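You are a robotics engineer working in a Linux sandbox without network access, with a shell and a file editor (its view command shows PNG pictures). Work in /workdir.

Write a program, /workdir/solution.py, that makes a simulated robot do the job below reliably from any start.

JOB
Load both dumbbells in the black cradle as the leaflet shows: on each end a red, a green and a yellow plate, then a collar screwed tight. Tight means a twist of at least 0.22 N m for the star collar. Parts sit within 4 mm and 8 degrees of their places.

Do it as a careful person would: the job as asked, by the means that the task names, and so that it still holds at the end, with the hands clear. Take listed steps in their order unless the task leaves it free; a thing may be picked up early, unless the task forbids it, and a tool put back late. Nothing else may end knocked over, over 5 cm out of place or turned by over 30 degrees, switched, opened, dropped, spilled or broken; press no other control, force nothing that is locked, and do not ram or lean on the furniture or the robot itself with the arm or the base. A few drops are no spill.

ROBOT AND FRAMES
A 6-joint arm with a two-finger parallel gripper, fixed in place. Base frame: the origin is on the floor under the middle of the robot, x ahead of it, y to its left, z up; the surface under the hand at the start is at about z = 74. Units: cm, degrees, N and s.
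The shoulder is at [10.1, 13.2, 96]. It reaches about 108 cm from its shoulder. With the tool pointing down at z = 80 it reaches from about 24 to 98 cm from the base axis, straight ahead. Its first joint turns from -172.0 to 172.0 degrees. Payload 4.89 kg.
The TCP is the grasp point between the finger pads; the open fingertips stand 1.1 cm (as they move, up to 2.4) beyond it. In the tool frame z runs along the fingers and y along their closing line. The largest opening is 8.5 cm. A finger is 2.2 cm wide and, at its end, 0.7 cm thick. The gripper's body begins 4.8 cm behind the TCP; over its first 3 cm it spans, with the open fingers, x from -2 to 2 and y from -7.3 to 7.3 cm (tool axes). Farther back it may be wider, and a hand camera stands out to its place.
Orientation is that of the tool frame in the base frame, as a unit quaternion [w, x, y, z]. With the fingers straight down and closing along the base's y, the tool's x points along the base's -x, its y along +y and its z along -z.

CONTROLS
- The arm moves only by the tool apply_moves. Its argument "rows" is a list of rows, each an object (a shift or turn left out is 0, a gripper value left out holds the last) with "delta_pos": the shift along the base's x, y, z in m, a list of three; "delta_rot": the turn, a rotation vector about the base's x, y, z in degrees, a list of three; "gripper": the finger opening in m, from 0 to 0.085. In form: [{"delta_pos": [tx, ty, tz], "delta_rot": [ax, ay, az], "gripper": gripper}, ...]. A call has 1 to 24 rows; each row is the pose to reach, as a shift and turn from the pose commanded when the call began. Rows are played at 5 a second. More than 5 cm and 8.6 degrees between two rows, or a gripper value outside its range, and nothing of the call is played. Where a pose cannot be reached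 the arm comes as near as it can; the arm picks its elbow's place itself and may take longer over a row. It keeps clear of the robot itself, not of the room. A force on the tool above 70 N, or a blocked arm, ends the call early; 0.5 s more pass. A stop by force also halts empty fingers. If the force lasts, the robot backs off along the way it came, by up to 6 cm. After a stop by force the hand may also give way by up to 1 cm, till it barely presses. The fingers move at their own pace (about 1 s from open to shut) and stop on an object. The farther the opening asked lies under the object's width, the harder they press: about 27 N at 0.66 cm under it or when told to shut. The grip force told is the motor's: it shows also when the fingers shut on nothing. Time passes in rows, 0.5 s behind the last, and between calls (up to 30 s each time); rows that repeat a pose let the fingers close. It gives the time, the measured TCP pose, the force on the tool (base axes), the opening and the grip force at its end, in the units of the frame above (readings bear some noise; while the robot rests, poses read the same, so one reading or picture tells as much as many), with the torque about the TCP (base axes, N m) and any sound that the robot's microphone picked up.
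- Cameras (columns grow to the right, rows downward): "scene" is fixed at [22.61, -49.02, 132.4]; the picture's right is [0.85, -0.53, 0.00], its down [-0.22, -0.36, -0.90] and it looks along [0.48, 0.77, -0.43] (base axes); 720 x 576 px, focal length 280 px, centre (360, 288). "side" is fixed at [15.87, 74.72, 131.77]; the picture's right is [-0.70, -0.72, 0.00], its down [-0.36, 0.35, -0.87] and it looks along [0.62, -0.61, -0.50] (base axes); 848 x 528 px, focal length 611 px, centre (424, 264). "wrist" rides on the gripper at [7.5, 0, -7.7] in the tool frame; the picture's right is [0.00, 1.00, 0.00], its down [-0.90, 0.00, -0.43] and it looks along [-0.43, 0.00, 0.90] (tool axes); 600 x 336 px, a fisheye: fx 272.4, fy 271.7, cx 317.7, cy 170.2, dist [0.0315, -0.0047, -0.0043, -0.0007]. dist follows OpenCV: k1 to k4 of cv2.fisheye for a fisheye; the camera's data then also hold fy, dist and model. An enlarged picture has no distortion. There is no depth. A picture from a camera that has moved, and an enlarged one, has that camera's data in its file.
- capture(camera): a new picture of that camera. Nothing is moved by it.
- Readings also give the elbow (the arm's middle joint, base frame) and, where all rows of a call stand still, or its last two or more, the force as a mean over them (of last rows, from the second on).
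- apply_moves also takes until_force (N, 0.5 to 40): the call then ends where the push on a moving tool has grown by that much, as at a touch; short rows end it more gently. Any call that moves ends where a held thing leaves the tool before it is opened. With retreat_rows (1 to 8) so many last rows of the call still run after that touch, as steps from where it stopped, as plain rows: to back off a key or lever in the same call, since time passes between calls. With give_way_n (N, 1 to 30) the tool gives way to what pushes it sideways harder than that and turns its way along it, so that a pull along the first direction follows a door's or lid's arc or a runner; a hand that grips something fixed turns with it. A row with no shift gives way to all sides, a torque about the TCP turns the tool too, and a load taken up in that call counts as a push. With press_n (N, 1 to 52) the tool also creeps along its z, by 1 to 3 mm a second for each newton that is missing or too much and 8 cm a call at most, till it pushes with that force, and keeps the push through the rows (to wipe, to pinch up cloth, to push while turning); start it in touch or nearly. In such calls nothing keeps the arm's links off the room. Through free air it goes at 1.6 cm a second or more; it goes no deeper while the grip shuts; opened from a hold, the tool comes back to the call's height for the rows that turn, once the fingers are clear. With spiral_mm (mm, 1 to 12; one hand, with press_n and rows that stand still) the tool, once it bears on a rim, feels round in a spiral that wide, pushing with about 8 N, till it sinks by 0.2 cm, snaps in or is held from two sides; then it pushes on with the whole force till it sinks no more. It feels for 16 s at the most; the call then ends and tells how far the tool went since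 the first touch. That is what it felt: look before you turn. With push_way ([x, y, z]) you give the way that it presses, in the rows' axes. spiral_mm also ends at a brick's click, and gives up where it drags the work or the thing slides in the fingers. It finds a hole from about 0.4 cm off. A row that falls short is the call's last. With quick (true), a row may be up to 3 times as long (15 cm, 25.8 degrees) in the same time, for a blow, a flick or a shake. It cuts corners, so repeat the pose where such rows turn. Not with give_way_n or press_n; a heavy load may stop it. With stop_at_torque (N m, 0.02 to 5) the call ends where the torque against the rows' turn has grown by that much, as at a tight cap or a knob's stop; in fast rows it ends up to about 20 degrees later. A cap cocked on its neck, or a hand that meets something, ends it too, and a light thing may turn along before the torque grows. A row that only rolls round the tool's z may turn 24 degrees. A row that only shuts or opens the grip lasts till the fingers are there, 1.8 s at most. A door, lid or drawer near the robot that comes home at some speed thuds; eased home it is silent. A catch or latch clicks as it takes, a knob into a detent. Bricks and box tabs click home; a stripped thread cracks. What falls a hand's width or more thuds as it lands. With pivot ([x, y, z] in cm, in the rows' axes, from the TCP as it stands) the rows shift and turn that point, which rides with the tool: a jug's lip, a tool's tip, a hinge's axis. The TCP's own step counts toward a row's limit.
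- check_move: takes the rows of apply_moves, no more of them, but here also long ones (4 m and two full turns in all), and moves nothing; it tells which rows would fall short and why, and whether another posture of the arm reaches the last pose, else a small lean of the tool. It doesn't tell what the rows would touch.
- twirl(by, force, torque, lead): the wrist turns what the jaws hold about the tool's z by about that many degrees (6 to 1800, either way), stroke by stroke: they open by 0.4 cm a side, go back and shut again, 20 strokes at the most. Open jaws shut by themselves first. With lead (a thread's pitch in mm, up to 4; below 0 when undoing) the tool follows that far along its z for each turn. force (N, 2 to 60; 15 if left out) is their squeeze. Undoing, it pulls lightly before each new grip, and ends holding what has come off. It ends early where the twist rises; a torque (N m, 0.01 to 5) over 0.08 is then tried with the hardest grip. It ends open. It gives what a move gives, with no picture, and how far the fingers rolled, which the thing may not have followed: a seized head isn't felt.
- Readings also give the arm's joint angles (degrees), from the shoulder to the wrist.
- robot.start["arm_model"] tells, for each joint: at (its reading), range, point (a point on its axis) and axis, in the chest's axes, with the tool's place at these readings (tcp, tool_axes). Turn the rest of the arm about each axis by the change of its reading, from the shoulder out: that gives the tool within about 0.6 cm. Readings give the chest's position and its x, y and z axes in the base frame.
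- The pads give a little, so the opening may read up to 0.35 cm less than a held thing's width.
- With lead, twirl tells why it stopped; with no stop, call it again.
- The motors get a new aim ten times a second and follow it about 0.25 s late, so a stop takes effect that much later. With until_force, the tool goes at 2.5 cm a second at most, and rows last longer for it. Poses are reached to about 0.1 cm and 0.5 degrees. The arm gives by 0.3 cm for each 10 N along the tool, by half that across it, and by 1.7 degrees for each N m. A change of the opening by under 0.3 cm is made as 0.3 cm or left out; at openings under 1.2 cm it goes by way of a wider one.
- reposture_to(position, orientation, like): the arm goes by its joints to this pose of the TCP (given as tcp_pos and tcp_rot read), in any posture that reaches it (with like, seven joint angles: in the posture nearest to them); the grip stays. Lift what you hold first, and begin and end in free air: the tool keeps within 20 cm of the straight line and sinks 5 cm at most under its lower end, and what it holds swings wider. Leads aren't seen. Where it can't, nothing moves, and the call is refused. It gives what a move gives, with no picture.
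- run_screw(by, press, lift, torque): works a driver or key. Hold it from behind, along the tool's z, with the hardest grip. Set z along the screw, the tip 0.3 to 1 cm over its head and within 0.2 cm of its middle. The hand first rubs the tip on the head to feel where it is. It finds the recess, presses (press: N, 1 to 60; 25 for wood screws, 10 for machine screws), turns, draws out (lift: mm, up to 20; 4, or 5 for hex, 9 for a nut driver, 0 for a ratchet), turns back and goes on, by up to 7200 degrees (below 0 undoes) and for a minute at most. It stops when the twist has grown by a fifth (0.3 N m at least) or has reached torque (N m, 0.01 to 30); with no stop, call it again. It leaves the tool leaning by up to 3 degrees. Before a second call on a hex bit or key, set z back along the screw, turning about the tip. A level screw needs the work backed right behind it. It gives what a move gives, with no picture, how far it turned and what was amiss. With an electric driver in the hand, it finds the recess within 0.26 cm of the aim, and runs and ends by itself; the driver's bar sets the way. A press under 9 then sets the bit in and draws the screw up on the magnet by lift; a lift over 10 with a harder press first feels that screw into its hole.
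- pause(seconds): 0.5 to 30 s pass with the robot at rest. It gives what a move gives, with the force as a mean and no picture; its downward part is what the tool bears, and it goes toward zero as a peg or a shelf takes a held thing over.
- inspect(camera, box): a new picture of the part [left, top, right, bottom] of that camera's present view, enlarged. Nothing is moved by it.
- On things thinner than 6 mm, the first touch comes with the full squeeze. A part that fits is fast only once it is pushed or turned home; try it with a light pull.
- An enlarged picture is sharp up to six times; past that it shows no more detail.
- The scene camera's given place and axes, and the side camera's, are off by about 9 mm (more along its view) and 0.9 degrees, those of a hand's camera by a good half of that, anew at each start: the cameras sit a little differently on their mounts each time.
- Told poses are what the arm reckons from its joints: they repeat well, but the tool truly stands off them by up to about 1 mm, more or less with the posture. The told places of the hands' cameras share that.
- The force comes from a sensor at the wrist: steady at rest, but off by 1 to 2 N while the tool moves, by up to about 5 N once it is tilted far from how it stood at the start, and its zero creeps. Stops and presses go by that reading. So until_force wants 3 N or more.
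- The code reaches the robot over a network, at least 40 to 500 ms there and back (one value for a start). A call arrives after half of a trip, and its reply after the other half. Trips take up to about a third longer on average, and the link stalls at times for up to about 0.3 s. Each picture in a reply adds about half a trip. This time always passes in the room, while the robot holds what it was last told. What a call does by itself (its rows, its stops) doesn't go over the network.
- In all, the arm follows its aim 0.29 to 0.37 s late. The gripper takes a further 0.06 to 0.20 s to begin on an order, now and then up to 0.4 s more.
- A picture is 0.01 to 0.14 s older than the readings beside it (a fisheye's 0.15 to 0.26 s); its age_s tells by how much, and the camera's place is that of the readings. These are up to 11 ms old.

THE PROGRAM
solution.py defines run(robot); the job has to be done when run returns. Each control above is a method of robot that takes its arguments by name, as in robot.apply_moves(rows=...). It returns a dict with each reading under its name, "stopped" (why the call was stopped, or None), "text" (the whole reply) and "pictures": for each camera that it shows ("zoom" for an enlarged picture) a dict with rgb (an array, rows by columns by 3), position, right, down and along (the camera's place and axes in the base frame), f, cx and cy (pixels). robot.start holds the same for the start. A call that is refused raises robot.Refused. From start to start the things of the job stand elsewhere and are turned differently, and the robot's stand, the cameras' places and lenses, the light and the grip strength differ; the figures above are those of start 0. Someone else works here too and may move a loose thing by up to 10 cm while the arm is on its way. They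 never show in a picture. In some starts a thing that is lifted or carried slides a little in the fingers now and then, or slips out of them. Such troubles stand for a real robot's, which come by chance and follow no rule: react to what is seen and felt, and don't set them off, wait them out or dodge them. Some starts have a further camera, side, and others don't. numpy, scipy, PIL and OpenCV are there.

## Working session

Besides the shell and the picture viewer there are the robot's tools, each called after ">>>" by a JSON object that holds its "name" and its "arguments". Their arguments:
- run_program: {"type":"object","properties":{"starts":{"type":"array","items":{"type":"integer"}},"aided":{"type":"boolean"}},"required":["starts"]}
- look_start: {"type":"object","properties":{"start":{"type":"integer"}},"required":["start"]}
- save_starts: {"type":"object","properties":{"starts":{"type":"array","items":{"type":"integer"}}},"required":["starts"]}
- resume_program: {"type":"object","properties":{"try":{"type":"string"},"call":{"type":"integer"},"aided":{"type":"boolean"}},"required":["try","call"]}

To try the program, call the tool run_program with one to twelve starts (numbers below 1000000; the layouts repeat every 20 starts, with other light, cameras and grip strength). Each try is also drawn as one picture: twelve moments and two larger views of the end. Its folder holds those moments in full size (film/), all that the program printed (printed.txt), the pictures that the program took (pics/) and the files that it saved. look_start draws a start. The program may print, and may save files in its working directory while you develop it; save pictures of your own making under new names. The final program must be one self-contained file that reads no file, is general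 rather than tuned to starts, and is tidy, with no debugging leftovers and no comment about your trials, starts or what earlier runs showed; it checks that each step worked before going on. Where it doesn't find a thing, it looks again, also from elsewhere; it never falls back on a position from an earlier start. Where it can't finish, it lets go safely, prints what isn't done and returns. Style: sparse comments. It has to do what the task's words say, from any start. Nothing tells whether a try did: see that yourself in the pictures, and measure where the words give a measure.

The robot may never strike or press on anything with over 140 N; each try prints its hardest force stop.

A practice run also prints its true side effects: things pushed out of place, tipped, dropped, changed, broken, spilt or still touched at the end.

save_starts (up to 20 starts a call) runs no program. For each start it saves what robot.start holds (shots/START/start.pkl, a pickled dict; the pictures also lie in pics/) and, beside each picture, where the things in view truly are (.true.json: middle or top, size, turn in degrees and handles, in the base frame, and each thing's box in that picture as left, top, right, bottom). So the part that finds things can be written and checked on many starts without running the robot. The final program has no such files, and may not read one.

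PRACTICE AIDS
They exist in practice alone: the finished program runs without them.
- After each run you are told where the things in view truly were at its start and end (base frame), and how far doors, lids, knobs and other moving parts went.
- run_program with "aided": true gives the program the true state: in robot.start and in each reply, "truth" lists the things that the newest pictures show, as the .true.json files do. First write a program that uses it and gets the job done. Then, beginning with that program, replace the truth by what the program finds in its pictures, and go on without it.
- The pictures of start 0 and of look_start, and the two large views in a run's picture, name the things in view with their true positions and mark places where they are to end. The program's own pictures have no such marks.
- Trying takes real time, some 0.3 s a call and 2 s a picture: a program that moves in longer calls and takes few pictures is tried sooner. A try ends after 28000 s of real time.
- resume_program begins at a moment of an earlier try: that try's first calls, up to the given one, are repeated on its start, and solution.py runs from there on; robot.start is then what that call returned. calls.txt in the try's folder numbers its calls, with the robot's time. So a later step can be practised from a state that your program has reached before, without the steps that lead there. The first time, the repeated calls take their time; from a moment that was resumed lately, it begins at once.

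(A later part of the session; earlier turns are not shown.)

```bash
cd /workdir; cat src/d_find.py src/e_arm.py
```

```text
# ---------------------------------------------------------------- finding things

def rough_cradle(view):
    """Shift and turn of the cradle's dark base in a view from above."""
    span = np.arange(-24, 24.01, 0.25)
    image = np.minimum(view.read(brightness(view), grid(span, span, 0.6)), 1)
    best = -np.inf, None
    for yaw in np.arange(-12.0, 12.1):
        x, y, _ = (grid(span[32:-32], span[32:-32], 0) @ rot(Z, yaw)).transpose(2, 0, 1)
        edge = np.maximum(abs(x) - 11.5, abs(y) - 6.5)
        template = (abs(edge - 0.6) < 0.6).astype(np.float32) - (abs(edge + 0.6) < 0.6)
        score = cv2.matchTemplate(image, template, cv2.TM_CCOEFF_NORMED)
        i, j = np.unravel_index(score.argmax(), score.shape)
        best = max(best, (score[i, j], (span[i + 64], span[j + 64], 0.0, yaw)))
    return best


def calibrate(views, eye, reaches):
    """Pose of the cradle and mounting error of the wrist camera, from views of the cradle all round."""
    parts, images = cradle_parts(), [brightness(view) for view in views]

    def shape(x):
        for view in views:
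            view.mount(x[4:])
        return placed(parts, x[:3], rot(Z, x[3]))

    spread = [3, 3, 0.15, 3, 0.6, 0.6, 1.2, 0.6, 0.6, 0.6]
    x, found = fit_outline(shape, [0, 0, 0, 0, *eye], spread, views, images, reaches, 0.12)
    return x[:3], x[3], x[4:], found


def warmth(view):
    r, _, b = channels(view.rgb)
    return np.log(r / b)


def table_warmth(view):
    points = grid(np.arange(-24, 0, 0.5), np.arange(-40, 40, 0.5), 0)
    values = view.read(warmth(view), points)[view.inside(view.project(points), 5)]
    return float(np.percentile(values, 60)) + 0.01


def surfaces(view, wood):
    """Maps of bare steel and of the wooden table, told apart by their warmth."""
    r, g, b = channels(view.rgb)
    cold, tint = wood - np.log(r / b), abs(np.log(g * g / r / b))
    plain = ramp(tint, 0.5, 0.3) * (1 - paint(view, view.fingers))
    return ramp(cold, 0.08, 0.22) * plain, ramp(abs(cold), 0.2, 0.08) * plain * ramp(r, 25, 40)


class Plan:
    """Steel and table as a view shows them, laid out flat at one height."""
    cell = 0.25
    xs, ys = np.arange(-42, 36, cell), np.arange(-58, 58, cell)

    def __init__(self, view, wood, z):
        self.steel, self.table = (view.read(m, grid(self.xs, self.ys, z)) for m in surfaces(view, wood))

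    def patch(self, half):
        span = np.arange(-half, half + 0.01, self.cell)
        return grid(span, span, 0)

    @staticmethod
    def mean(image, region):
        return cv2.filter2D(image, -1, region.astype(np.float32) / region.sum(), borderType=cv2.BORDER_CONSTANT)

    def peaks(self, score, least, apart):
        tops = (score >= least) & (score == ndimage.maximum_filter(score, int(apart / self.cell)))
        return [(score[i, j], i, j) for i, j in np.argwhere(tops)]


def spot_collars(view):
    """Places where the two rings of a lying collar's face seem to show."""
    cell = 0.125
    xs, ys, span = np.arange(-30, 30, cell), np.arange(-56, 50, cell), np.arange(-2.5, 2.51, cell)
    a, b = edge_field(view.read(view.rgb, grid(xs, ys, COLLAR_H)), 1.0).transpose(2, 0, 1)
    x, y, _ = grid(span, span, 0).transpose(2, 0, 1)
    r, angle, score = np.hypot(x, y), np.arctan2(x, y), 1
    for radius in (1.38, 2.06):
        ring = (abs(r - radius) < 0.13) / (abs(r - radius) < 0.13).sum()
        score = score * (cv2.filter2D(a, -1, ring * np.cos(2 * angle)) + cv2.filter2D(b, -1, ring * np.sin(2 * angle))).clip(0)
    tops = np.argwhere((score > 0.06) & (score == ndimage.maximum_filter(score, 25)))
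    return [vec(xs[i], ys[j], COLLAR_H / 2) for i, j in sorted(tops, key=lambda top: -score[tuple(top)])[:6]]


def spot_bars(view, wood):
    """Likely bars lying on the table, as (score, position, yaw)."""
    plan, yaws, scores = Plan(view, wood, BAR_LYING_Z), np.arange(-90, 90, 4.0), []
    for yaw in yaws:
        x, y, _ = abs(plan.patch(15) @ rot(Z, yaw)).transpose(2, 0, 1)
        score = plan.mean(plan.steel, (x < 0.9) & (y < 12.5)) ** 2
        for side in (-1, 1):
            across = side * (plan.patch(15) @ rot(Z, yaw))[..., 0]
            score *= np.sqrt(plan.mean(plan.table, (across > 1.9) & (across < 3.2) & (y < 12.5)).clip(0))
        scores.append(score * (1 - 0.3 * plan.mean(plan.steel, (x < 0.9) & (y > 13.3) & (y < 14.8))))
    best, which = np.max(scores, 0), np.argmax(scores, 0)
    return [(s, vec(plan.xs[i], plan.ys[j], BAR_LYING_Z), yaws[which[i, j]]) for s, i, j in plan.peaks(best, 0.6, 14)]


def fit_lying(view, wood, parts, p, yaw, reaches, cover=()):
    """Position, yaw and share found of a steel part on the table."""
    def shape(x):
        return placed(parts, (x[0], x[1], p[2]), rot(Z, x[2]))

    image = ramp(warmth(view), wood - 0.4, wood + 0.03)
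    x, found = fit_outline(shape, [p[0], p[1], yaw], [1, 1, 15], [view], [image], reaches, 0.15, cover)
    return vec(x[0], x[1], p[2]), x[2], found


def fit_collar(view, p, R=np.eye(3), spread=(0.4, 0.4, 20)):
    """Centre and turn of a collar whose axis is R's z, and how well its marks lie along edges."""
    marks, free, x = collar_marks(), 1 - paint(view, view.fingers), np.zeros(3)
    scale = 10 * np.linalg.norm(view.project(p + 0.1 * view.axes[0]) - view.project(p))

    def score(tried):
        turns = Rotation.from_rotvec(tried[:, 2:] * Z, degrees=True).as_matrix()
        strokes = (np.einsum('nij,mkj->nmki', turns, marks) + tried[:, None, None] * (1, 1, 0)) @ R.T + p
        du, dv = np.diff(view.project(strokes), axis=2)[:, :, 0].transpose(2, 0, 1)
        a, b = view.read(field, strokes.mean(2)).transpose(2, 0, 1)
        return ((a * (dv * dv - du * du) - 2 * b * du * dv) / (du * du + dv * dv + 1e-12)).mean(1)

    for blur, share in ((0.15, 1), (0.06, 0.25)):
        field = edge_field(view.rgb, max(0.8, blur * scale)) * free[..., None]
        x, found = search(score, x, share * np.array(spread), 5, 200)
    return p + R @ (x * (1, 1, 0)), x[2], found


def spot_plates(view, plate, side):
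    """Likely places of plates of one colour in a rack, as (score, position)."""
    image, body, scores = colour_map(view.rgb, plate.colour), plate_part(plate), []
    ys = side * np.arange(RACK_Y[0] - 2, RACK_Y[1] + 2.1, 0.25)
    arc = np.radians(np.arange(-75, 30, 5.0))
    rim = np.c_[np.sin(arc), 0 * arc, np.cos(arc)] * plate.radius + (RACK_X, 0, RACK_FLOOR + plate.radius)
    seen = view.read(image, rim + ys[:, None, None] * Y).mean(1)
    for y in ys:
        mask = paint(view, [body + (RACK_X, y, RACK_FLOOR + plate.radius)])
        border = cv2.dilate(mask, np.ones((7, 7), np.uint8)) - mask
        scores.append(cv2.mean(image, mask)[0] - cv2.mean(image, border)[0])
    scores = np.array(scores) * seen
    tops = (scores > 0.3) & (scores == ndimage.maximum_filter(scores, 23))
    return [(s, vec(RACK_X, y, RACK_FLOOR + plate.radius)) for s, y in zip(scores[tops], ys[tops])]


def spot_on_bar(view, plate, x, side):
    """The place along a bar's end where a plate's colour shows most."""
    arc, ys = np.radians(np.arange(-60, 40, 4.0)), side * np.arange(6, 14, 0.1)
    rim = np.c_[np.sin(arc), 0 * arc, np.cos(arc)] * plate.radius + (x, 0, AXIS_Z - 0.1)
    seen = view.read(colour_map(view.rgb, plate.colour), rim + ys[:, None, None] * Y).mean(1)
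    return vec(x, ys[ndimage.uniform_filter1d(seen, int(plate.thick * 10) | 1).argmax()], AXIS_Z - 0.1)


def fit_plate(view, plate, p, R, spread, reaches):
    """Centre, axes and share found of a plate whose axis is near R's y."""
    body = plate_part(plate)

    def axes(x):
        return R @ rot(X, x[3]) @ rot(Z, x[4])

    x, found = fit_outline(lambda x: placed([body], x[:3], axes(x)), [*p, 0, 0], spread, [view],
                           [-plate_shade(view, plate)], reaches, 0.15)
    return x[:3], axes(x), found


def plate_shade(view, plate):
    r, g, b = np.log(channels(view.rgb))
    if plate.colour == 'red':
        return ramp(r - g, 0.15, 1.1)
    if plate.colour == 'green':
        return ramp(g - r, -0.05, 0.7)
    return ramp(g - b, 0.2, 1.2) * ramp(g - r, -0.7, -0.4)


def find_leaflet(view, wood):
    """Middle of the foot of the leaflet's board behind the cradle, and its yaw."""
    plan, best = Plan(view, wood, 0), (-1, None, None)
    allowed = (plan.xs[:, None] > 11) & (abs(plan.ys) < 20)
    for yaw in np.arange(-30, 31, 2.0):
        x, y, _ = (plan.patch(21) @ rot(Z, yaw)).transpose(2, 0, 1)
        front, board = ((side * x > 0.1) & (side * x < 1.3) & (abs(y) < 21) for side in (-1, 1))
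        score = (plan.mean(plan.table, front) - plan.mean(plan.table, board)) * allowed
        i, j = np.unravel_index(score.argmax(), score.shape)
        if score[i, j] > best[0]:
            best = score[i, j], vec(plan.xs[i], plan.ys[j], 0), yaw
    return best


# ---------------------------------------------------------------- arm

def fingertip(opening):
    """How far the fingertips stand beyond the TCP."""
    return 2.4 - 5.7 * (1 - np.sqrt(1 - ((opening / 2 - 0.62) / 5.7) ** 2))


def hand(yaw, lean=0.0, roll=0.0):
    """Tool axes: fingers down, leaning so that the camera rises (lean) or sideways (roll)."""
    return rot(Z, yaw) @ rot(Y, lean) @ rot(X, roll) @ DOWN


def split_yaw(R):
    _, _, z, w = Rotation.from_matrix(R @ DOWN).as_quat()
    yaw = wrap(np.degrees(2 * np.arctan2(z, w)), 360)
    return yaw, Rotation.from_matrix(rot(Z, -yaw) @ R @ DOWN).as_rotvec()


def blend(a, b, t):
    """Orientation between a and b that never winds the wrist through its back."""
    (yaw_a, swing_a), (yaw_b, swing_b) = split_yaw(a), split_yaw(b)
    swing = Rotation.from_rotvec(swing_a + t * (swing_b - swing_a)).as_matrix()
    return rot(Z, yaw_a + t * (yaw_b - yaw_a)) @ swing @ DOWN


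class Kinematics:
    def __init__(self, start):
        model = start['arm_model']
        self.used = [i for i, axis in enumerate(model['axis']) if np.any(axis)]
        chest = np.array(start['chest axes'], float).T
        origin = np.array(start['chest position'], float)
        self.zero = np.array(model['at'])[self.used]
        self.low, self.high = np.array(model['range'])[self.used].T + [[3], [-3]]
        self.points = np.array(model['point'])[self.used] @ chest.T + origin
        self.axes = np.array([unit(chest @ model['axis'][i]) for i in self.used])
        self.tcp, self.tool = chest @ model['tcp'] + origin, chest @ np.array(model['tool_axes']).T

    def forward(self, q):
        turns = Rotation.from_rotvec(self.axes * (q - self.zero)[:, None], degrees=True).as_matrix()
        R, t, points, axes = np.eye(3), np.zeros(3), [], []
        for turn, point, axis in zip(turns, self.points, self.axes):
            points.append(R @ point + t)
            axes.append(R @ axis)
            R, t = R @ turn, t + R @ (point - turn @ point)
        return R @ self.tcp + t, R @ self.tool, np.array(points), np.array(axes)

    def inverse(self, p, R, q):
        for _ in range(40):
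            tcp, tool, points, axes = self.forward(q)
            error = np.r_[p - tcp, 30 * np.radians(turn_between(tool, R))]
            if np.linalg.norm(error) < 0.05:
                return q
            J = np.r_[np.cross(axes, tcp - points).T, 30 * axes.T]
            step = np.degrees(np.linalg.solve(J.T @ J + 0.5 * np.eye(len(q)), J.T @ error))
            q = np.clip(q + step * min(1, 25 / abs(step).max()), self.low, self.high)
        return None


class Arm:
    """Moves the tool in the bench frame. p and R are the pose aimed at, at and axes the measured one."""

    def __init__(self, robot):
        self.robot, self.frame, self.eye = robot, Frame(), np.zeros(6)
        self.kinematics = Kinematics(robot.start)
        self.read(robot.start)
        self.sync()

    def read(self, reply):
        self.reply = reply
        w, x, y, z = reply['tcp_rot']
        self.at = self.frame.local(reply['tcp_pos'])
        self.axes = self.frame.R.T @ Rotation.from_quat([x, y, z, w]).as_matrix()
        self.force = np.array(reply.get('mean force', reply['wrist_force'])) @ self.frame.R
        self.torque = np.array(reply['ft_torque']) @ self.frame.R
        self.opening = reply['gripper_width']

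    def sync(self):
        self.p, self.R = self.at.copy(), self.axes.copy()

    def use_frame(self, frame):
        self.frame = frame
        self.read(self.reply)
        self.sync()

    def joints(self, p, R):
        """Joint angles for a pose, or None where it is out of easy reach."""
        p, R = self.frame.world(p), self.frame.R @ R
        q = self.kinematics.zero.copy()
        tcp, tool = self.kinematics.forward(q)[:2]
        q[0] += np.degrees(np.arctan2(p[1], p[0]) - np.arctan2(tcp[1], tcp[0]))
        q[-1] += q[0] - self.kinematics.zero[0] - split_yaw(R)[0] + split_yaw(tool)[0]
        q = self.kinematics.inverse(p, R, q)
        return q if q is not None and q[2] < 148 else None

    def play(self, poses, **options):
        """Plays (p, R, opening) poses; tells whether all of them ran."""
        for first in range(0, len(poses), 24):
            chunk, rows = poses[first:first + 24], []
            for p, R, opening in chunk:
                rows.append({'delta_pos': (self.frame.R @ (p - self.p) / 100).tolist(),
                             'delta_rot': (self.frame.R @ turn_between(self.R, R)).tolist()})
                if opening is not None:
                    rows[-1]['gripper'] = opening / 100
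            self.read(self.robot.apply_moves(rows=rows, **options))
            if self.reply['stopped']:
                self.sync()
                return False
            self.p, self.R = chunk[-1][:2]
        return True

    def line(self, start, end, opening=None, step=4.0):
        """Rows from one (p, R) to another, easing in and out."""
        (p0, R0), (p1, R1) = start, end
        turn = sum(np.linalg.norm(turn_between(blend(R0, R1, t), blend(R0, R1, t + 0.25)))
                   for t in (0, 0.25, 0.5, 0.75))
        length = max(np.linalg.norm(p1 - p0) / step, turn / 7.5)
        count = int(np.ceil(length + (1.5 if length > 1.5 else 1e-6)))
        speed = np.minimum(np.minimum(np.arange(count) + 1, count - np.arange(count)) / 2, 1)
        return [(p0 + t * (p1 - p0), blend(R0, R1, t), opening) for t in np.cumsum(speed) / speed.sum()]

    def move(self, p=None, R=None, opening=None, step=4.0, rest=0, **options):
        end = self.p if p is None else np.array(p, float), self.R if R is None else R
        poses = self.line((self.p, self.R), end, opening, step)
        return self.play(poses + poses[-1:] * rest, **options)

    def go(self, p=None, R=None, opening=None, step=4.0, rest=1):
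        """A move through free air."""
        if not self.move(p, R, opening, step, rest):
            raise Trouble(self.reply['stopped'])
        self.sync()

    def overhead(self, p, R, height=SAFE_Z):
        """The point above p, drawn in toward the robot as far as reach demands."""
        inward = unit((self.frame.local(self.kinematics.points[0]) - p) * (1, 1, 0))
        for pull in range(0, 13, 2):
            point = vec(*p[:2], max(height, p[2])) + pull * inward
            if self.joints(point, R) is not None:
                break
        return point

    def travel(self, p, R, opening=None, height=SAFE_Z, rest=1):
        """Up, across and down to a pose."""
        if self.p[2] < height - 1:
            self.go(self.overhead(self.p, self.R, height), rest=0)
        if p[2] < height - 1:
            self.go(self.overhead(p, R, height), R, opening, rest=0)
        self.go(p, R, opening, rest=rest)

    def grip(self, opening):
        self.play([(self.p, self.R, opening)] * 4)

    def press(self, p, limit, step):
        """Moves toward p till something pushes back with about the limit; gives that push."""
        way, free = unit(p - self.p), self.force.copy()
        for _ in range(10):
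            if not self.move(p, step=step, rest=2, until_force=limit):
                if 'left the tool' in self.reply['stopped']:
                    raise Trouble('the part slipped out of the fingers')
                self.move(self.p + way * np.clip((p - self.p) @ way, 0.01, limit / STIFFNESS), rest=2)
            push = float((free - self.force) @ way)
            if push > 0.55 * limit or (p - self.p) @ way < 0.02:
                break
        return push

    def view(self, box=None):
        """A new wrist picture, whole or enlarged."""
        if box is None:
            picture = self.robot.capture(camera='wrist')['pictures']['wrist']
        else:
            picture = self.robot.inspect(camera='wrist', box=box)['pictures']['zoom']
        return View(picture, self.frame, self.eye, placed(finger_parts(self.opening), self.at, self.axes))
```

```bash
cd /workdir; cat src/f_room.py src/g_bench.py
```

```text
# ---------------------------------------------------------------- room for the hand

def hand_balls(opening):
    """Balls (x, y, z, radius) that cover the gripper and its camera, in the tool frame."""
    w, tip = opening / 2, fingertip(opening)
    half = [(x, w + 0.35, z, 0.5) for x in (-0.7, 0.7) for z in tip - np.arange(0.4, 3.8, 0.8)]
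    half += [(x, y, z, r) for x in (-0.7, 0.7) for y, z, r in (
        (w + 1.0, tip - 4.2, 1.0), (w + 2.0, tip - 5.3, 1.2), (4.2 + 0.35 * w, -5.4, 1.7), (4.6 + 0.25 * w, -8, 1.8))]
    body = [(0, 0, z, 4.5) for z in (-9.5, -13, -16.5, -20)] + [(8.2, 0, -9.2, 3), (5, 0, -12, 2.5), (-5, 0, -10, 2)]
    return np.array(half + [(x, -y, z, r) for x, y, z, r in half] + body)


def wrist_balls(arm, q):
    """Balls that cover the wrist joints and the forearm, in the bench frame."""
    tcp, tool, points, axes = arm.kinematics.forward(q)
    last = tcp - 24.2 * tool[:, 2]
    middle = last + axes[4] * ((points[3] - last) @ axes[4])
    first = middle + axes[3] * (((points[0] - middle) @ axes[3]))
    elbow = points[2] + axes[3] * ((first - points[2]) @ axes[3])
    links = ((tcp - 20 * tool[:, 2], last), (last, middle), (middle, first), (first, (first + elbow) / 2))
    centres = np.concatenate([np.linspace(a, b + 1.5 * unit(b - a), 5) for a, b in links])
    return np.c_[arm.frame.local(centres), np.full(len(centres), 4.7)]


class Room:
    """Convex obstacles, and how far the arm keeps from them."""

    def __init__(self, arm, parts):
        self.arm = arm
        self.hulls = [np.unique(ConvexHull(part).equations.round(4), axis=0) for part in parts]

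    def gap(self, balls):
        return min(((balls[:, :3] @ h[:, :3].T + h[:, 3]).max(1) - balls[:, 3]).min() for h in self.hulls)

    def clearance(self, path, R, opening, least_ball=0.0):
        """Least gap along a path of TCP positions; minus infinity where the arm can't follow it."""
        hand_cover = hand_balls(opening)
        hand_cover = hand_cover[hand_cover[:, 3] > least_ball]
        hand_cover[:, :3] = hand_cover[:, :3] @ R.T
        balls = []
        for p in path:
            q = self.arm.joints(p, R)
            if q is None:
                return -np.inf
            balls.append(wrist_balls(self.arm, q))
        for a, b in zip(path, path[1:]):
            balls += [hand_cover + (*p, 0) for p in np.linspace(a, b, int(np.linalg.norm(b - a) / 1.5) + 2)]
        balls = np.concatenate(balls)
        bulky = balls[balls[:, 3] > 1.5]
        return min(self.gap(balls), (bulky[:, 2] - bulky[:, 3]).min())


@dataclass
class Grasp:
    p: np.ndarray
    R: np.ndarray
    hold: np.ndarray
    opening: float
    near: np.ndarray
    worth: float


def best_grasp(room, centre, options):
    """The roomiest of the options (R, hold, opening, way back, cost), or None."""
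    best = None
    for R, hold, opening, way, cost in sorted(options, key=lambda option: option[-1]):
        if best and best.worth >= 1.5 - cost:
            break
        p = centre - R @ hold
        grasp = Grasp(p, R, hold, opening, p + 9 * way, 0.0)
        gap = room.clearance([p, grasp.near, room.arm.overhead(grasp.near, R)], R, opening)
        grasp.worth = min(gap, 1.5) - cost
        if gap > 0.15 and (best is None or grasp.worth > best.worth):
            best = grasp
    return best


def bar_options(yaw):
    for turn in (90, -90):
        for roll in (0, 8, -8, 16, -16):
            for opening in (5.5, 4.2):
                sink = (opening / 2 + 0.7) * np.sin(np.radians(abs(roll)))
                hold = vec(0, 0, fingertip(2.8) - (BAR_LYING_Z - 0.5 - sink))
                yield hand(wrap(yaw + turn, 360), 0, roll), hold, opening, Z, abs(roll) / 40 + (5.5 - opening) / 8


def collar_hold(lean):
    """Centre of a collar in the tool frame, when a finger's low corner just clears the table."""
    R = hand(0, lean)
    corner = vec(-1.1 if lean >= 0 else 1.1, 0, fingertip(COLLAR_TIPS))
    aside = 1.1 * (1 - abs(lean) / 45) * (-1 if lean >= 0 else 1)
    return corner + vec(aside, 0, COLLAR_H / 2 - 0.3) @ R


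def collar_options(yaw, leans, turns, prefer=0.0):
    for lean in leans:
        for turn in turns:
            heading = wrap(yaw + turn, 360)
            R, cost = hand(heading, lean), abs(heading - prefer) / 900 + abs(lean) / 300 * (len(leans) > 1)
            for way in (Z, -R[:, 2])[:1 + (abs(lean) > 20)]:
                yield R, collar_hold(lean), 7.0, way, cost + 0.1 * (way is not Z)


# ---------------------------------------------------------------- what stands where

def look_pose(target, distance, yaw, tilt):
    R = hand(yaw, CAMERA_TILT - 11 - tilt)
    return target + distance * rot(Z, yaw) @ rot(Y, -tilt) @ Z - R @ CAMERA_AT, R


def distinct(spotted, apart):
    kept = []
    for item in sorted(spotted, key=lambda item: -item[0]):
        if all(np.linalg.norm(item[1] - other[1]) > apart for other in kept):
            kept.append(item)
    return kept


class Bench:
    """Looks at the bench and keeps track of the parts."""
    PLACES = [(-8, -29), (10, 0), (-14, 0), (-8, 29), (16, 30), (16, -30), (-2, 14), (-2, -14)]

    def __init__(self, arm):
        self.arm, self.wood, self.leaflet, self.free = arm, None, None, None
        self.lying_bars, self.lying_collars, self.racked, self.stale = [], [], [], False
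        self.cradled, self.loaded, self.tight = [], {end: [] for end in ENDS}, []

    def look(self, target, distance, yaw=0, tilt=15, box=None):
        for more in range(0, 41, 8):
            p, R = look_pose(vec(*target), distance, yaw, tilt + more)
            if self.arm.joints(p, R) is not None:
                self.arm.travel(p, R, 8.5, min(SAFE_Z, p[2]), rest=2)
                return self.arm.view(box)
        raise Trouble('a place is out of sight')

    def rebase(self, views, shift, yaw):
        self.arm.use_frame(self.arm.frame.moved(shift, yaw))
        for view in views:
            view.rebase(shift, yaw)
            view.mount(self.arm.eye)

    def refine(self, views, reaches):
        shift, yaw, self.arm.eye, found = calibrate(views, self.arm.eye, reaches)
        self.rebase(views, shift, yaw)
        note('calibrated', self.arm.frame.origin, self.arm.frame.yaw, self.arm.eye, found)  #dbg
        if found < 0.6:
            raise Trouble('the cradle was not made out')

    def locate(self, pictures):
        """Sets the bench frame and the camera's mounting, and takes stock."""
        arm = self.arm
        score, frame = find_bench(pictures)
        if score < 0.004:
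            raise Trouble('the cradle and its racks were not seen')
        arm.use_frame(frame)
        views = [self.look((0, 0, 0), 45, box=WIDE_ZOOM)]
        x, y, z, yaw = rough_cradle(views[0])[1]
        self.rebase(views, (x, y, z), yaw)
        for yaw, tilt in ((90, 40), (70, 10), (0, 45), (-70, 10), (-90, 40)):
            views.append(self.look((0, 0, 5), 33, yaw, tilt, WIDE_ZOOM))
        self.refine(views, (36, 28, 20, 14, 9, 6, 4, 3, 2))
        wide = []
        for x, y in self.PLACES[:4]:
            wide.append(self.look((x, y, 0), 39))
            if y == 0:
                views.append(arm.view(WIDE_ZOOM))
        self.refine(views + wide, (5, 4, 3, 2, 2))
        self.wood = table_warmth(wide[2])
        score, foot, yaw = find_leaflet(wide[1], self.wood)
        self.leaflet = (foot, yaw) if score > 0.5 else (vec(15, 0, 0), 0)
        self.check_racks((wide[0], wide[3]))
        self.take_stock(wide)

    def check_racks(self, views=None):
        views = views or [self.look((-8, side * 29, 0), 39) for side in (-1, 1)]
        self.racked = [(plate, p) for view, side in zip(views, (-1, 1))
                       for plate in PLATES for _, p in spot_plates(view, plate, side)]
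        note('racks', [(a.colour[0], p[1]) for a, p in self.racked])  #dbg

    def take_stock(self, views=()):
        """Finds the bars and collars that lie on the table, looking from more places while some are missing."""
        views, bars, collars = list(views), [], []
        want_bars, want_collars = 2 - len(self.cradled), 4 - len(self.tight)
        for k, (x, y) in enumerate(self.PLACES):
            if k >= len(views):
                if k >= 4 and len(bars) >= want_bars and len(collars) >= want_collars:
                    break
                views.append(self.look((x, y, 0), 39))
            collars = distinct(collars + spot_collars(views[k], self.wood), 4)
            bars = distinct(bars + spot_bars(views[k], self.wood), 10) if want_bars else []
        self.lying_bars = [(p, yaw) for _, p, yaw in bars[:want_bars]]
        self.lying_collars = [p for _, p in collars[:want_collars]]
        self.free = np.max([Plan(view, self.wood, 0).table for view in views], 0)
        note('stock', bars, collars, self.leaflet)  #dbg

    def room(self, without=None, finished=False):
        """The obstacles of now or of the time when the collars go on, but for the thing at one place."""
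        def other(p):
            return without is None or np.linalg.norm(p - without) > 2

        foot, yaw = self.leaflet
        board = np.array([(x, y, z) for x, z in ((0, 0), (13.5, 27), (20, 0)) for y in (-22, 22)])
        parts = cradle_parts() + placed([board], foot, rot(Z, yaw))
        parts += [box((RACK_X, side * 30.6, 2), (8, 27, 4)) for side in (-1, 1)]
        parts.append(box((0, -60, 2.5), (50, 30, 5)))
        parts += [lathe([(-0.9, 2.9), (0.9, 2.9)], 12) @ rot(X, 90) + p for p in self.lying_collars if other(p)]
        for x in (BAR_X, -BAR_X) if finished else self.cradled:
            parts += placed(bar_parts(), (x, 0, AXIS_Z))
        for (x, side), plates in self.loaded.items():
            parts += [plate_part(plate, 16) + (x, side * plate.seat, AXIS_Z) for plate in (PLATES if finished else plates)]
            if finished or (x, side) in self.tight:
                parts.append(lathe([(-0.9, 2.9), (0.9, 2.9)], 12) + (x, side * COLLAR_SEAT, AXIS_Z))
        if not finished:
            parts += [plate_part(plate, 16) + p for plate, p in self.racked if other(p)]
            for p, yaw in self.lying_bars:
                parts += placed(bar_parts(), p, rot(Z, yaw)) if other(p) else []
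        return Room(self.arm, parts)

    def free_spots(self):
        """Bare places on the front of the table, the roomiest first."""
        room = ndimage.distance_transform_edt(self.free > 0.5) * Plan.cell
        spots = [(min(room[i, j], 7.5) - 0.02 * abs(y) - 0.1 * abs(x + 16), vec(x, y, COLLAR_H / 2))
                 for i, x in list(enumerate(Plan.xs))[::4] for j, y in list(enumerate(Plan.ys))[::4]
                 if x < 0 and abs(y) < 40 and room[i, j] > 4.5
                 and all(np.hypot(x - p[0], y - p[1]) > 9 for p in self.lying_collars)]
        return [p for _, p in distinct(spots, 3)]

    def refind_collar(self, view, k):
        """Looks for collar k round its last place; gives its position and yaw, or None."""
        old, others = self.lying_collars[k], self.lying_collars[:k] + self.lying_collars[k + 1:]
        spots = [p for _, p in spot_collars(view, self.wood)
                 if np.linalg.norm(p - old) < 14 and all(np.linalg.norm(p - other) > 3 for other in others)]
        for p in sorted(spots, key=lambda p: np.linalg.norm(p - old)):
            p, yaw, found, clear = fit_collar(view, self.wood, p)
            note('collar', p, yaw, found, clear)  #dbg
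            if found > 0.4 and clear > 0.1:
                self.lying_collars[k] = p
                return p, yaw
        return None

    def refind_bar(self, view):
        """Looks for the next bar round its last place; gives its position and yaw, or None."""
        old = self.lying_bars[0][0]
        for _, p, yaw in distinct(spot_bars(view, self.wood), 10):
            if np.linalg.norm(p - old) < 14:
                p, yaw, found = fit_lying(view, self.wood, bar_shine(), p, yaw, (7, 5, 3, 2, 2))
                note('bar', p, yaw, found)  #dbg
                if found > 0.5:
                    self.lying_bars[0] = p, yaw
                    return p, yaw
        return None

    def bar_offset(self, x):
        """How far along the cradle the bar at x lies off its place, or None if it does not lie there."""
        view = self.look((x, 0, AXIS_Z), 22, tilt=8)
        best = 0.0, None
        for y in (0, 0.8, -0.8, 1.6, -1.6, 2.4, -2.4):
            p, yaw, found = fit_lying(view, self.wood, bar_shine(), vec(x, y, AXIS_Z), 0, (7, 5, 3, 2), cradle_parts())
            if found > best[0] and abs(p[0] - x) < 0.6 and abs(yaw) < 3:
                best = found, p[1]
            note('cradled', x, p, yaw, found)  #dbg
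        return best[1] if best[0] > 0.4 else None

    def stacks(self, side):
        """How far out each plate on this side sits, by bar and plate; None for one that is not there."""
        view, seen = self.look((0, side * 9.5, AXIS_Z), 30, tilt=12, box=WIDE_ZOOM), {}
        for x in (BAR_X, -BAR_X):
            for plate in self.loaded[x, side]:
                p = spot_on_bar(view, plate, x, side)
                p, _, found = fit_plate(view, plate, p, np.eye(3), [0.3, 0.5, 0.1, 2, 2], (8, 5, 3, 2))
                seen[x, plate] = side * p[1] if found > 0.4 else None
                note('stack', x, side, plate.colour, p, found)  #dbg
        return seen
```

```bash
cd /workdir; cat src/h_job.py src/z_run.py dev/dbg.py
```

```text
# ---------------------------------------------------------------- the job

SEARCH = [np.zeros(3)] + [r * rot(Y, a) @ Z for r, first, apart in ((0.2, 0, 60), (0.4, 15, 30))
                          for a in range(first, 360, apart)]


def collar_hand(side, turn):
    """Tool axes for a collar on a bar's end: leaning outward, and turned about the bar toward the robot."""
    return rot(Y, -turn) @ hand(-90 * side, COLLAR_LEAN - 90)


def plate_hold(plate, R):
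    """Centre of a plate in the tool frame, hanging straight under the middle of the pads."""
    return vec(0, 0, 0.9) - (plate.tips + 1.5) * Z @ R


class Job:
    def __init__(self, robot):
        self.arm = Arm(robot)
        self.bench = Bench(self.arm)

    def attempt(self, name, step, *args):
        for _ in range(4):
            try:
                note('STEP', name, args)  #dbg
                return step(*args)
            except Trouble as trouble:
                reason = trouble
                note('TROUBLE', name, trouble)  #dbg
                self.let_go()
        raise Trouble(f'{name}: {reason}')

    def let_go(self):
        """Opens the fingers a little and rises clear."""
        arm = self.arm
        arm.sync()
        arm.grip(min(arm.opening + 1.0, 8.5))
        arm.move(arm.p - 4 * arm.R[:, 2], step=2)
        if arm.p[2] < SAFE_Z:
            arm.move(vec(*arm.p[:2], SAFE_Z), rest=1)
        arm.sync()

    def take(self, p, R, widths):
        """Goes down round a part and shuts the fingers on it."""
        arm = self.arm
        arm.go(R=R)
        push = arm.press(p, 9, 0.5)
        if np.linalg.norm(arm.p - p) > 0.3:
            raise Trouble('something is in the way of the fingers')
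        arm.grip(0)
        note('take', push, arm.opening, arm.force)  #dbg
        self.holding(widths)

    def holding(self, widths):
        if not widths[0] < self.arm.opening < widths[1]:
            raise Trouble('the part is not in the fingers')

    def slide_on(self, side, depth, enough):
        """Feels a held ring onto a bar's tip, trying round about while it meets the tip's face."""
        arm, start = self.arm, self.arm.p.copy()
        for offset in SEARCH:
            arm.go(start + offset)
            push = arm.press(start + offset - side * depth * Y, 5.5, 0.12)
            gone = side * (start[1] - arm.at[1])
            note('slide_on', offset, push, gone, enough, arm.force)  #dbg
            if gone > enough:
                return
            arm.go(arm.p + side * (gone - 0.2) * Y)
        raise Trouble('the bore did not find the bar')

    # ------------------------------------------------------------ bars

    def cradle_bar(self, x):
        arm, bench = self.arm, self.bench
        if not bench.lying_bars:
            bench.take_stock()
        if not bench.lying_bars:
            raise Trouble('no bar was found')
        p, yaw = bench.lying_bars[0]
        seen = bench.refind_bar(bench.look(p, 30, wrap(yaw, 180)))
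        if seen is None:
            bench.lying_bars = []
            raise Trouble('the bar is not where it was')
        p, yaw = seen
        grasp = best_grasp(bench.room(p), p, bar_options(yaw))
        if grasp is None:
            raise Trouble('no room to take the bar')
        note('grasp', grasp.p, split_yaw(grasp.R), grasp.opening, grasp.worth)  #dbg
        arm.travel(grasp.near, grasp.R, grasp.opening, rest=0)
        arm.go(grasp.p + 4 * Z, step=2, rest=2)
        now, now_yaw, found = fit_lying(arm.view(), bench.wood, bar_shine(), p, yaw, (6, 4, 3, 2))
        note('bar again', now, now_yaw, found, truth=(arm, 'bar'))  #dbg
        if found < 0.3 or np.linalg.norm(now - p) > 0.8:
            raise Trouble('the bar has been moved')
        self.take(grasp.p + now - p, grasp.R, BAR_WIDTHS)
        bench.lying_bars.pop(0)
        R = hand(90 * np.sign(split_yaw(grasp.R)[0]))
        arm.go(arm.p + 14 * Z, step=3)
        arm.go(vec(x, 0, AXIS_Z + 5) - R @ grasp.hold, R, step=3)
        for _ in range(3):
            seat = vec(x, 0, AXIS_Z) - R @ grasp.hold
            arm.go(seat + 2.2 * Z)
            push = arm.press(seat - 0.8 * Z, 5, 0.2)
            note('lowered', push, arm.at - seat, arm.force, arm.torque, truth=(arm, 'bar'))  #dbg
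            self.holding(BAR_WIDTHS)
            arm.grip(5.5)
            arm.go(arm.p + 7 * Z)
            offset = bench.bar_offset(x)
            if offset is None:
                break
            if abs(offset) < 0.42:
                bench.cradled.append(x)
                return
            arm.travel(seat + (0, offset, 5), R, 5.5)
            self.take(seat + (0, offset, 0.5), R, BAR_WIDTHS)
            arm.go(arm.p + 2 * Z)
        raise Trouble('the bar does not lie in the cradle')

    # ------------------------------------------------------------ plates

    def plan_plate(self, plate, centre, end):
        """The least tilt of the hand that serves both the rack and the bar."""
        room, seat = self.bench.room(centre), vec(end[0], end[1] * plate.release, AXIS_Z)
        before, best = vec(end[0], end[1] * 15.2, AXIS_Z), (-np.inf, None)
        for tilt in range(12, 43, 5):
            R = hand(0, -tilt)
            path = [centre, vec(*centre[:2], 13 + plate.radius), vec(*before[:2], 13 + plate.radius), before]
            path = [p - R @ plate_hold(plate, R) for p in path]
            body = room.clearance([path[-1], seat - R @ plate_hold(plate, R)], R, plate.thick + 0.7, 1.5)
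            gap = min(room.clearance(path, R, 3.0), body, 0.5)
            if gap > best[0] + 0.05:
                best = gap, R
        note('plate plan', centre, best[0], None if best[1] is None else split_yaw(best[1]))  #dbg
        return best[1]

    def fetch_plate(self, plate, end):
        arm, bench = self.arm, self.bench
        if bench.stale:
            bench.check_racks()
        bench.stale = True
        choices = [(np.sign(p[1]) != end[1], abs(p[1]), k) for k, (kind, p) in enumerate(bench.racked) if kind == plate]
        if not choices:
            raise Trouble(f'no {plate.colour} plate was found')
        k = min(choices)[-1]
        centre = bench.racked[k][1]
        R = self.plan_plate(plate, centre, end)
        if R is None:
            raise Trouble('the plate is out of reach')
        hold = plate_hold(plate, R)
        arm.travel(vec(*centre[:2], 12.5 + plate.radius - 3) - R @ hold, R, 3.0, 20, rest=2)
        now, axes, found = fit_plate(arm.view(), plate, centre, np.eye(3), [0.7, 0.7, 0.05, 3, 2], (9, 6, 4, 3, 2))
        note('racked', centre, now, turn_between(np.eye(3), axes), found)  #dbg
        if found < 0.4:
            bench.racked.pop(k)
            raise Trouble('the plate is not where it was')
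        arm.go(now + (plate.radius - plate.tips + 1.5) * Z - R @ hold)
        self.take(now - R @ hold, R, (plate.thick - 0.4, plate.thick + 0.3))
        bench.racked.pop(k)
        arm.go(vec(*now[:2], 13 + plate.radius) - R @ hold, step=3)
        return hold

    def load_plate(self, plate, end):
        arm, (x, side) = self.arm, end
        hold = self.fetch_plate(plate, end)
        start = BAR_HALF + 0.8 + plate.thick / 2
        goal, R = vec(x, side * start, AXIS_Z), arm.R
        if arm.p[1] * side < 0:
            arm.go(vec(*arm.p[:2], 17.5 + plate.radius) - (R @ hold)[2] * Z)
        arm.go(vec(*(goal + side * 0.6 * Y - R @ hold)[:2], arm.p[2]), step=3, rest=0)
        arm.go(goal + side * 0.6 * Y - R @ hold, step=3, rest=2)
        centre, axes, found = fit_plate(arm.view(PLATE_ZOOM), plate, arm.at + arm.axes @ hold, arm.axes,
                                        [1, 0.2, 1, 1, 1], (30, 20, 12, 8, 5, 3, 2))
        note('plate in hand', (centre - arm.at) @ arm.axes, hold, turn_between(arm.axes, axes), found, arm.force, truth=(arm, 'plate'))  #dbg
        self.holding((plate.thick - 0.4, plate.thick + 0.3))
        if found < 0.4:
            centre = arm.at + arm.axes @ hold
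        arm.go(arm.p + goal - centre)
        y = arm.p[1]
        self.slide_on(side, 1.9, 1.45)
        limit = start - plate.release + (0.6 if plate is RED else 0)
        push = arm.press(vec(arm.p[0], y - side * limit, arm.p[2]), 11, 0.3)
        reached = start - side * (y - arm.at[1])
        note('home', push, reached, arm.force, truth=(arm, 'plate'))  #dbg
        self.holding((plate.thick - 0.4, plate.thick + 0.3))
        if push > 3:
            arm.move(arm.p + side * push / 70 * Y)
        arm.grip(plate.thick + 0.7)
        arm.go(arm.p + (plate.radius - plate.tips + 2.5) * Z, step=2)
        self.bench.loaded[end].append(plate)
        self.bench.stale = False

    def push_home(self, plate, end, force=11):
        """Pushes a plate along the bar with a fingertip on either side of the bar."""
        arm, (x, side) = self.arm, end
        for tilt in range(12, 45, 8):
            R = rot(Y, -tilt) @ hand(-90 * side, -30)
            origin = vec(x, 0, AXIS_Z) + rot(Y, -tilt) @ (0.4 * Z) - R @ (-1.1, 0, 2.3)
            start = origin + side * 14.3 * Y
            if arm.joints(vec(*start[:2], 21), R) is not None:
                break
        arm.travel(start, R, 3.2, 21)
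        face = plate.seat + plate.thick / 2
        push = arm.press(origin + side * (face - 0.8) * Y, force, 0.3)
        note('pushed', push, side * (arm.at - origin)[1] - face, arm.force)  #dbg
        arm.go(vec(arm.p[0], start[1], arm.p[2]), step=2)

    def load_side(self, plate, side):
        ends = [(BAR_X, side), (-BAR_X, side)]
        for end in ends:
            self.attempt(f'{plate.colour} plate', self.load_plate, plate, end)
        for end in ends[::-1] if plate is not RED else ():
            self.attempt(f'{plate.colour} plate', self.push_home, plate, end)
        self.bench.stacks(side)

    # ------------------------------------------------------------ collars

    def fetch_collar(self, k, options):
        """Takes collar k off the table; gives its centre in the tool frame."""
        arm, bench = self.arm, self.bench
        seen = bench.refind_collar(bench.look(bench.lying_collars[k], 30, tilt=8), k)
        if seen is None:
            bench.take_stock()
            raise Trouble('the collar is not where it was')
        p, yaw = seen
        grasp = best_grasp(bench.room(p), p, options(yaw))
        if grasp is None:
            raise Trouble('no room to take the collar')
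        note('grasp', grasp.p, split_yaw(grasp.R), grasp.near - grasp.p, grasp.worth)  #dbg
        arm.travel(grasp.near, grasp.R, grasp.opening, rest=0)
        arm.go(grasp.p + 3.5 * unit(grasp.near - grasp.p), step=2, rest=2)
        now, now_yaw, found, clear = fit_collar(arm.view(), bench.wood, p)
        note('collar again', now, now_yaw, found, clear, truth=(arm, 'collar'))  #dbg
        if found < 0.25 or np.linalg.norm(now - p) > 0.8 or abs(wrap(now_yaw - yaw, 60)) > 10:
            raise Trouble('the collar has been moved')
        self.take(grasp.p + now - p, grasp.R, COLLAR_WIDTHS)
        bench.lying_collars.pop(k)
        arm.go(grasp.near, step=2)
        return grasp.hold

    def fit_to_mount(self, p):
        """Whether a collar at p can be taken for mounting later, however it is turned."""
        room = self.bench.room(p, finished=True)
        grasps = (best_grasp(room, p, collar_options(yaw, [COLLAR_LEAN], range(30, 360, 60))) for yaw in (0, 20, 40))
        return all(grasp is not None and grasp.worth > 0.6 for grasp in grasps)

    def bring_out_collar(self, place):
        """Moves the collar nearest to a place to an open spot."""
        arm, bench = self.arm, self.bench
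        if not bench.lying_collars:
            raise Trouble('no collar was found')
        k = int(np.argmin([np.linalg.norm(p - place) for p in bench.lying_collars]))
        spots = [p for p in bench.free_spots()[:8] if self.fit_to_mount(p)][:3]
        if not spots:
            raise Trouble('no open spot for the collar')
        hold = self.fetch_collar(k, lambda yaw: collar_options(yaw, (0, 15, -15, 30, -28, 45), range(0, 360, 30)))
        swing, room = rot(Z, -split_yaw(arm.R)[0]) @ arm.R, bench.room()
        options = [(rot(Z, yaw) @ swing, hold, 7.0, Z, abs(yaw - split_yaw(arm.R)[0]) / 600) for yaw in range(-150, 151, 30)]
        for spot in spots:
            grasp = best_grasp(room, spot, options)
            if grasp is not None:
                arm.travel(grasp.p + 2 * Z, grasp.R, height=18)
                push = arm.press(grasp.p - 0.3 * Z, 4, 0.2)
                note('set down', spot, push, arm.at - grasp.p)  #dbg
                self.holding(COLLAR_WIDTHS)
                arm.grip(7.0)
                arm.go(grasp.near)
                bench.lying_collars.append(spot)
                return
        raise Trouble('no way to set the collar down')

    def turn_range(self, end):
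        """From which turn of the hand about the bar to which there is room to tighten a collar."""
        (x, side), room, hold, runs = end, self.bench.room(finished=True), collar_hold(COLLAR_LEAN), [[]]
        for turn in np.arange(-30, 81, 2.5):
            R = collar_hand(side, turn)
            if room.clearance([vec(x, side * d, AXIS_Z) - R @ hold for d in (11.2, 15)], R, 7.0, 0.6) > 0.2:
                runs[-1].append(turn)
            else:
                runs.append([])
        turns = max(runs, key=len)
        if len(turns) < 10:
            raise Trouble('the end of the bar is out of reach')
        low = max(turns[0], min(-10, turns[-1] - 75))
        return (low, min(turns[-1], low + 75))[::side]

    def mount_collar(self, end):
        arm, bench, (x, side) = self.arm, self.bench, end
        stack = bench.stacks(side)
        shift = stack[x, RED] - RED.seat
        if not bench.lying_collars:
            bench.take_stock()
        if not bench.lying_collars:
            raise Trouble('no collar was found')
        first, last = self.turn_range(end)
        k = int(np.argmax([side * p[1] for p in bench.lying_collars]))
        hold = self.fetch_collar(k, lambda yaw: collar_options(yaw, [COLLAR_LEAN], range(30, 360, 60), -90 * side))
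        R, over = collar_hand(side, first), collar_hand(side, np.clip(25, *sorted((first, last))))
        goal = vec(x, side * (shift + BAR_HALF + 0.6 + COLLAR_H / 2), AXIS_Z)
        arm.travel(goal + side * 1.5 * Y - over @ hold, over)
        arm.go(goal - R @ hold, R, rest=2)
        centre = self.collar_in_hand(hold, end)
        hold = (centre - arm.at) @ arm.axes
        arm.go(arm.p + goal - centre)
        self.holding(COLLAR_WIDTHS)
        self.slide_on(side, 2.0, 0.95)
        self.screw(end, hold, first, last, shift)
        bench.tight.append(end)
        arm.go(goal + side * Y - over @ hold, over, step=1)
        bench.stacks(side)

    def collar_in_hand(self, hold, end):
        arm, view = self.arm, self.arm.view(COLLAR_ZOOM)
        R, image = arm.axes @ rot(Y, 180 - COLLAR_LEAN) @ rot(Z, 90), 1 - surfaces(view, self.bench.wood)[0]

        def shape(v):
            return placed(collar_parts(), arm.at + arm.axes @ (v[0], v[1], v[2]), R @ rot(X, v[3]) @ rot(Z, v[4]))

        fit, found = fit_outline(shape, [*hold, 0, 0], [0.4, 0.1, 0.4, 5, 5], [view], [image], (20, 14, 9, 6, 4, 3), 0.2)
        note('collar in hand', fit, hold, found, truth=(arm, 'collar'))  #dbg
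        return arm.at + arm.axes @ (fit[:3] if found > 0.4 else hold)

    def twist(self, centre):
        """Torque on the tool about the bar's axis."""
        return (self.arm.torque + np.cross((self.arm.at - centre) / 100, self.arm.force))[1]

    def screw(self, end, hold, first, last, shift):
        """Runs a collar that stands on the thread's start home, stroke by stroke, till it is tight."""
        arm, (x, side) = self.arm, end
        centre = arm.p + arm.R @ hold
        axis, d, seat = centre * (1, 0, 1), side * centre[1], COLLAR_SEAT + shift

        def pose(turn, d, opening, sink=0.0):
            R = collar_hand(side, turn)
            return axis + (0, side * d, -sink) - R @ hold, R, opening

        def arc(a, b):
            return np.linspace(a, b, int(abs(b - a) / 7.6) + 2)[1:]

        def play(poses):
            if not arm.play(poses + poses[-1:] * 2):
                raise Trouble(arm.reply['stopped'])

        def stroke(begin, d, push):
            return [pose(t, max(d - PITCH * abs(t - begin) / 360, seat) - push, 0) for t in arc(begin, last)]

        note('screw', d, seat, axis, first, last)  #dbg
        play(stroke(first, d, 0.05))
        d -= PITCH * abs(last - first) / 360
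        note('started', arm.force, arm.opening, truth=(arm, 'collar'))  #dbg
        play([pose(last, d + 0.45, 0)])  #dbg
        note('pulled', arm.force, arm.at - arm.p, truth=(arm, 'collar'))  #dbg
        d += 0.1
        play([pose(last, d, 0)])
        arm.grip(7.0)
        hold = collar_hold(COLLAR_LEAN)
        full = last - side * min(abs(last - first), 60)
        for count in range(80):
            begin = full if count else last - side * 30
            if d > seat:
                play([pose(t, d, 7.0) for t in (*arc(last, begin), begin)] + [pose(begin, d, 0)] * 2 + stroke(begin, d, 0.12))
                d -= PITCH * abs(last - begin) / 360
                held, width, force = self.twist(axis), arm.opening, arm.force.copy()
                arm.grip(7.0)
                note('stroke', count, d, side * (held - self.twist(axis)), width, force - arm.force, truth=(arm, 'collar'))  #dbg
                if width < 4.5:
                    raise Trouble('the collar is not on the bar')
                continue
            turns, unloaded, torques = arc(begin, last), [], []
            for turn in turns[::-1]:
                play([pose(turn, seat, 7.0)])
                unloaded.insert(0, self.twist(axis))
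            play([pose(begin, seat, 7.0)] * 2 + [pose(begin, seat, 0)])
            for turn, zero in zip(turns, unloaded):
                play([pose(turn, seat - 0.1, 0, 0.15)])
                torques.append(side * (self.twist(axis) - zero))
                note('   ', turn, torques[-1], arm.opening, arm.force, truth=(arm, 'collar'))  #dbg
                if len(torques) > 2 and min(torques[-3:]) > 0.28:
                    arm.grip(7.0)
                    arm.view(COLLAR_ZOOM)  #dbg
                    return
            arm.grip(7.0)
            d -= PITCH * abs(last - begin) / 360
            if d < seat - 0.9:
                break
        raise Trouble('the collar does not come tight')

    # ------------------------------------------------------------ all of it

    def work(self, pictures):
        bench = self.bench
        bench.locate(pictures)
        for place in list(bench.lying_collars):
            if not self.fit_to_mount(place):
                self.attempt('collar', self.bring_out_collar, place)
        for x in (BAR_X, -BAR_X):
            self.attempt('bar', self.cradle_bar, x)
        for plate in PLATES:
            for side in (1, -1):
                self.load_side(plate, side)
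        for end in ENDS:
            self.attempt('collar', self.mount_collar, end)
        self.arm.travel(vec(-18, 0, 30), DOWN, 8.5)


def run(robot):
    robot = SPY.attach(robot)  #dbg
    job = Job(robot)
    try:
        job.work(list(robot.start['pictures'].values()))
    except Trouble as trouble:
        job.let_go()
        print(f'Not done: {trouble}')
    else:
        print('Both dumbbells are loaded and their collars are tight.')
    SPY.finish(job)  #dbg
import pickle as _pk, time as _time, traceback as _tb
class Spy:
    def attach(s, robot):
        s.r=robot; s.start=robot.start; s.Refused=robot.Refused; s.n=0; s.last=robot.start; s.tag=''; s.calls=0; s.log=open('log.txt','w'); s.truth=None; s.rep=open('replies.txt','w'); s.pos={}
        _pk.dump(robot.start,open('start.pkl','wb')); return s
    def finish(s, job):
        note('END')
    def __getattr__(s,name):
        f=getattr(s.r,name)
        def g(**kw):
            r=f(**kw); s.calls+=1
            if r.get('pictures') and name in('capture','inspect'):
                d={k:v for k,v in r.items() if k!='text'}; d['state']={k:v for k,v in s.last.items() if k not in('pictures','text','arm_model')}; d['kw']=kw; d['call']=s.calls
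                fr=[x for x in _tb.walk_stack(__import__("sys")._getframe())]; d['tag']='/'.join(x[0].f_code.co_name for x in fr[:5] if x[0].f_code.co_name not in('view','g','look'))
                arm=[x[0].f_locals['self'] for x in fr if type(x[0].f_locals.get('self')).__name__=='Arm']
                if arm: d['cal']=(arm[0].frame.origin,arm[0].frame.yaw,arm[0].eye)
                d['pictures']={k:dict(v,rgb=cv2.imencode('.png',v['rgb'])[1]) for k,v in r['pictures'].items()}
                _pk.dump(d,open('shot_%03d.pkl'%s.n,'wb')); note('   shot',s.n,d['tag']); s.n+=1
            if 'truth' in r:
                s.truth=r['truth']
            print(s.calls,name,{k:(len(v) if k=='rows' else v) for k,v in kw.items()},'t',r.get('clock'),'p',r.get('tcp_pos'),'F',r.get('wrist_force'),r.get('mean force'),'T',r.get('ft_torque'),'w',r.get('gripper_width'),'|',r.get('stopped'),'|',r.get('sound'),file=s.rep,flush=True)
            if 'truth' in r and 'tcp_pos' in r:
                near=sorted((np.linalg.norm(np.subtract(t['centre'],r['tcp_pos'])),k) for k,t in enumerate(r['truth']) if any(w in t['name'] for w in('plate','collar','bar')))
                if near and near[0][0]<25: t=r['truth'][near[0][1]]; print('      near',t['name'],t['centre'],t['yaw'],t['tilt'],file=s.rep,flush=True)
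            if 'tcp_pos' in r: s.last=r
            st=r.get('stopped')
            if (st and 'until_force' not in kw) or r.get('sound') or (st and 'left' in st): note('   !!',st,'| sound:',r.get('sound'))
            return r
        return g
SPY=Spy()
def _f(v):
    if isinstance(v,(float,np.floating)): return '%.2f'%v
    if isinstance(v,np.ndarray): return '['+' '.join('%.2f'%x for x in v.ravel())+']'
    if isinstance(v,(list,tuple)): return '('+' '.join(_f(x) for x in v)+')'
    if isinstance(v,Plate): return v.colour
    return str(v)
def note(*a,truth=None):
    s=' '.join(_f(v) for v in a)
    if truth and SPY.truth:
        arm,name=truth
        T=[(np.linalg.norm(arm.frame.local(t['centre'])-arm.at),k) for k,t in enumerate(SPY.truth) if name in t['name']]
        if T and min(T)[0]<12:
            t=SPY.truth[min(T)[1]]; c=arm.frame.local(t['centre'])
            s+=' T bench %s tool %s yaw %s tilt %s'%(_f(c),_f((c-arm.at)@arm.axes),t['yaw'],t['tilt'])
    print('%4d %6.1f'%(SPY.calls,SPY.last.get('clock',0)),s,file=SPY.log,flush=True)
```

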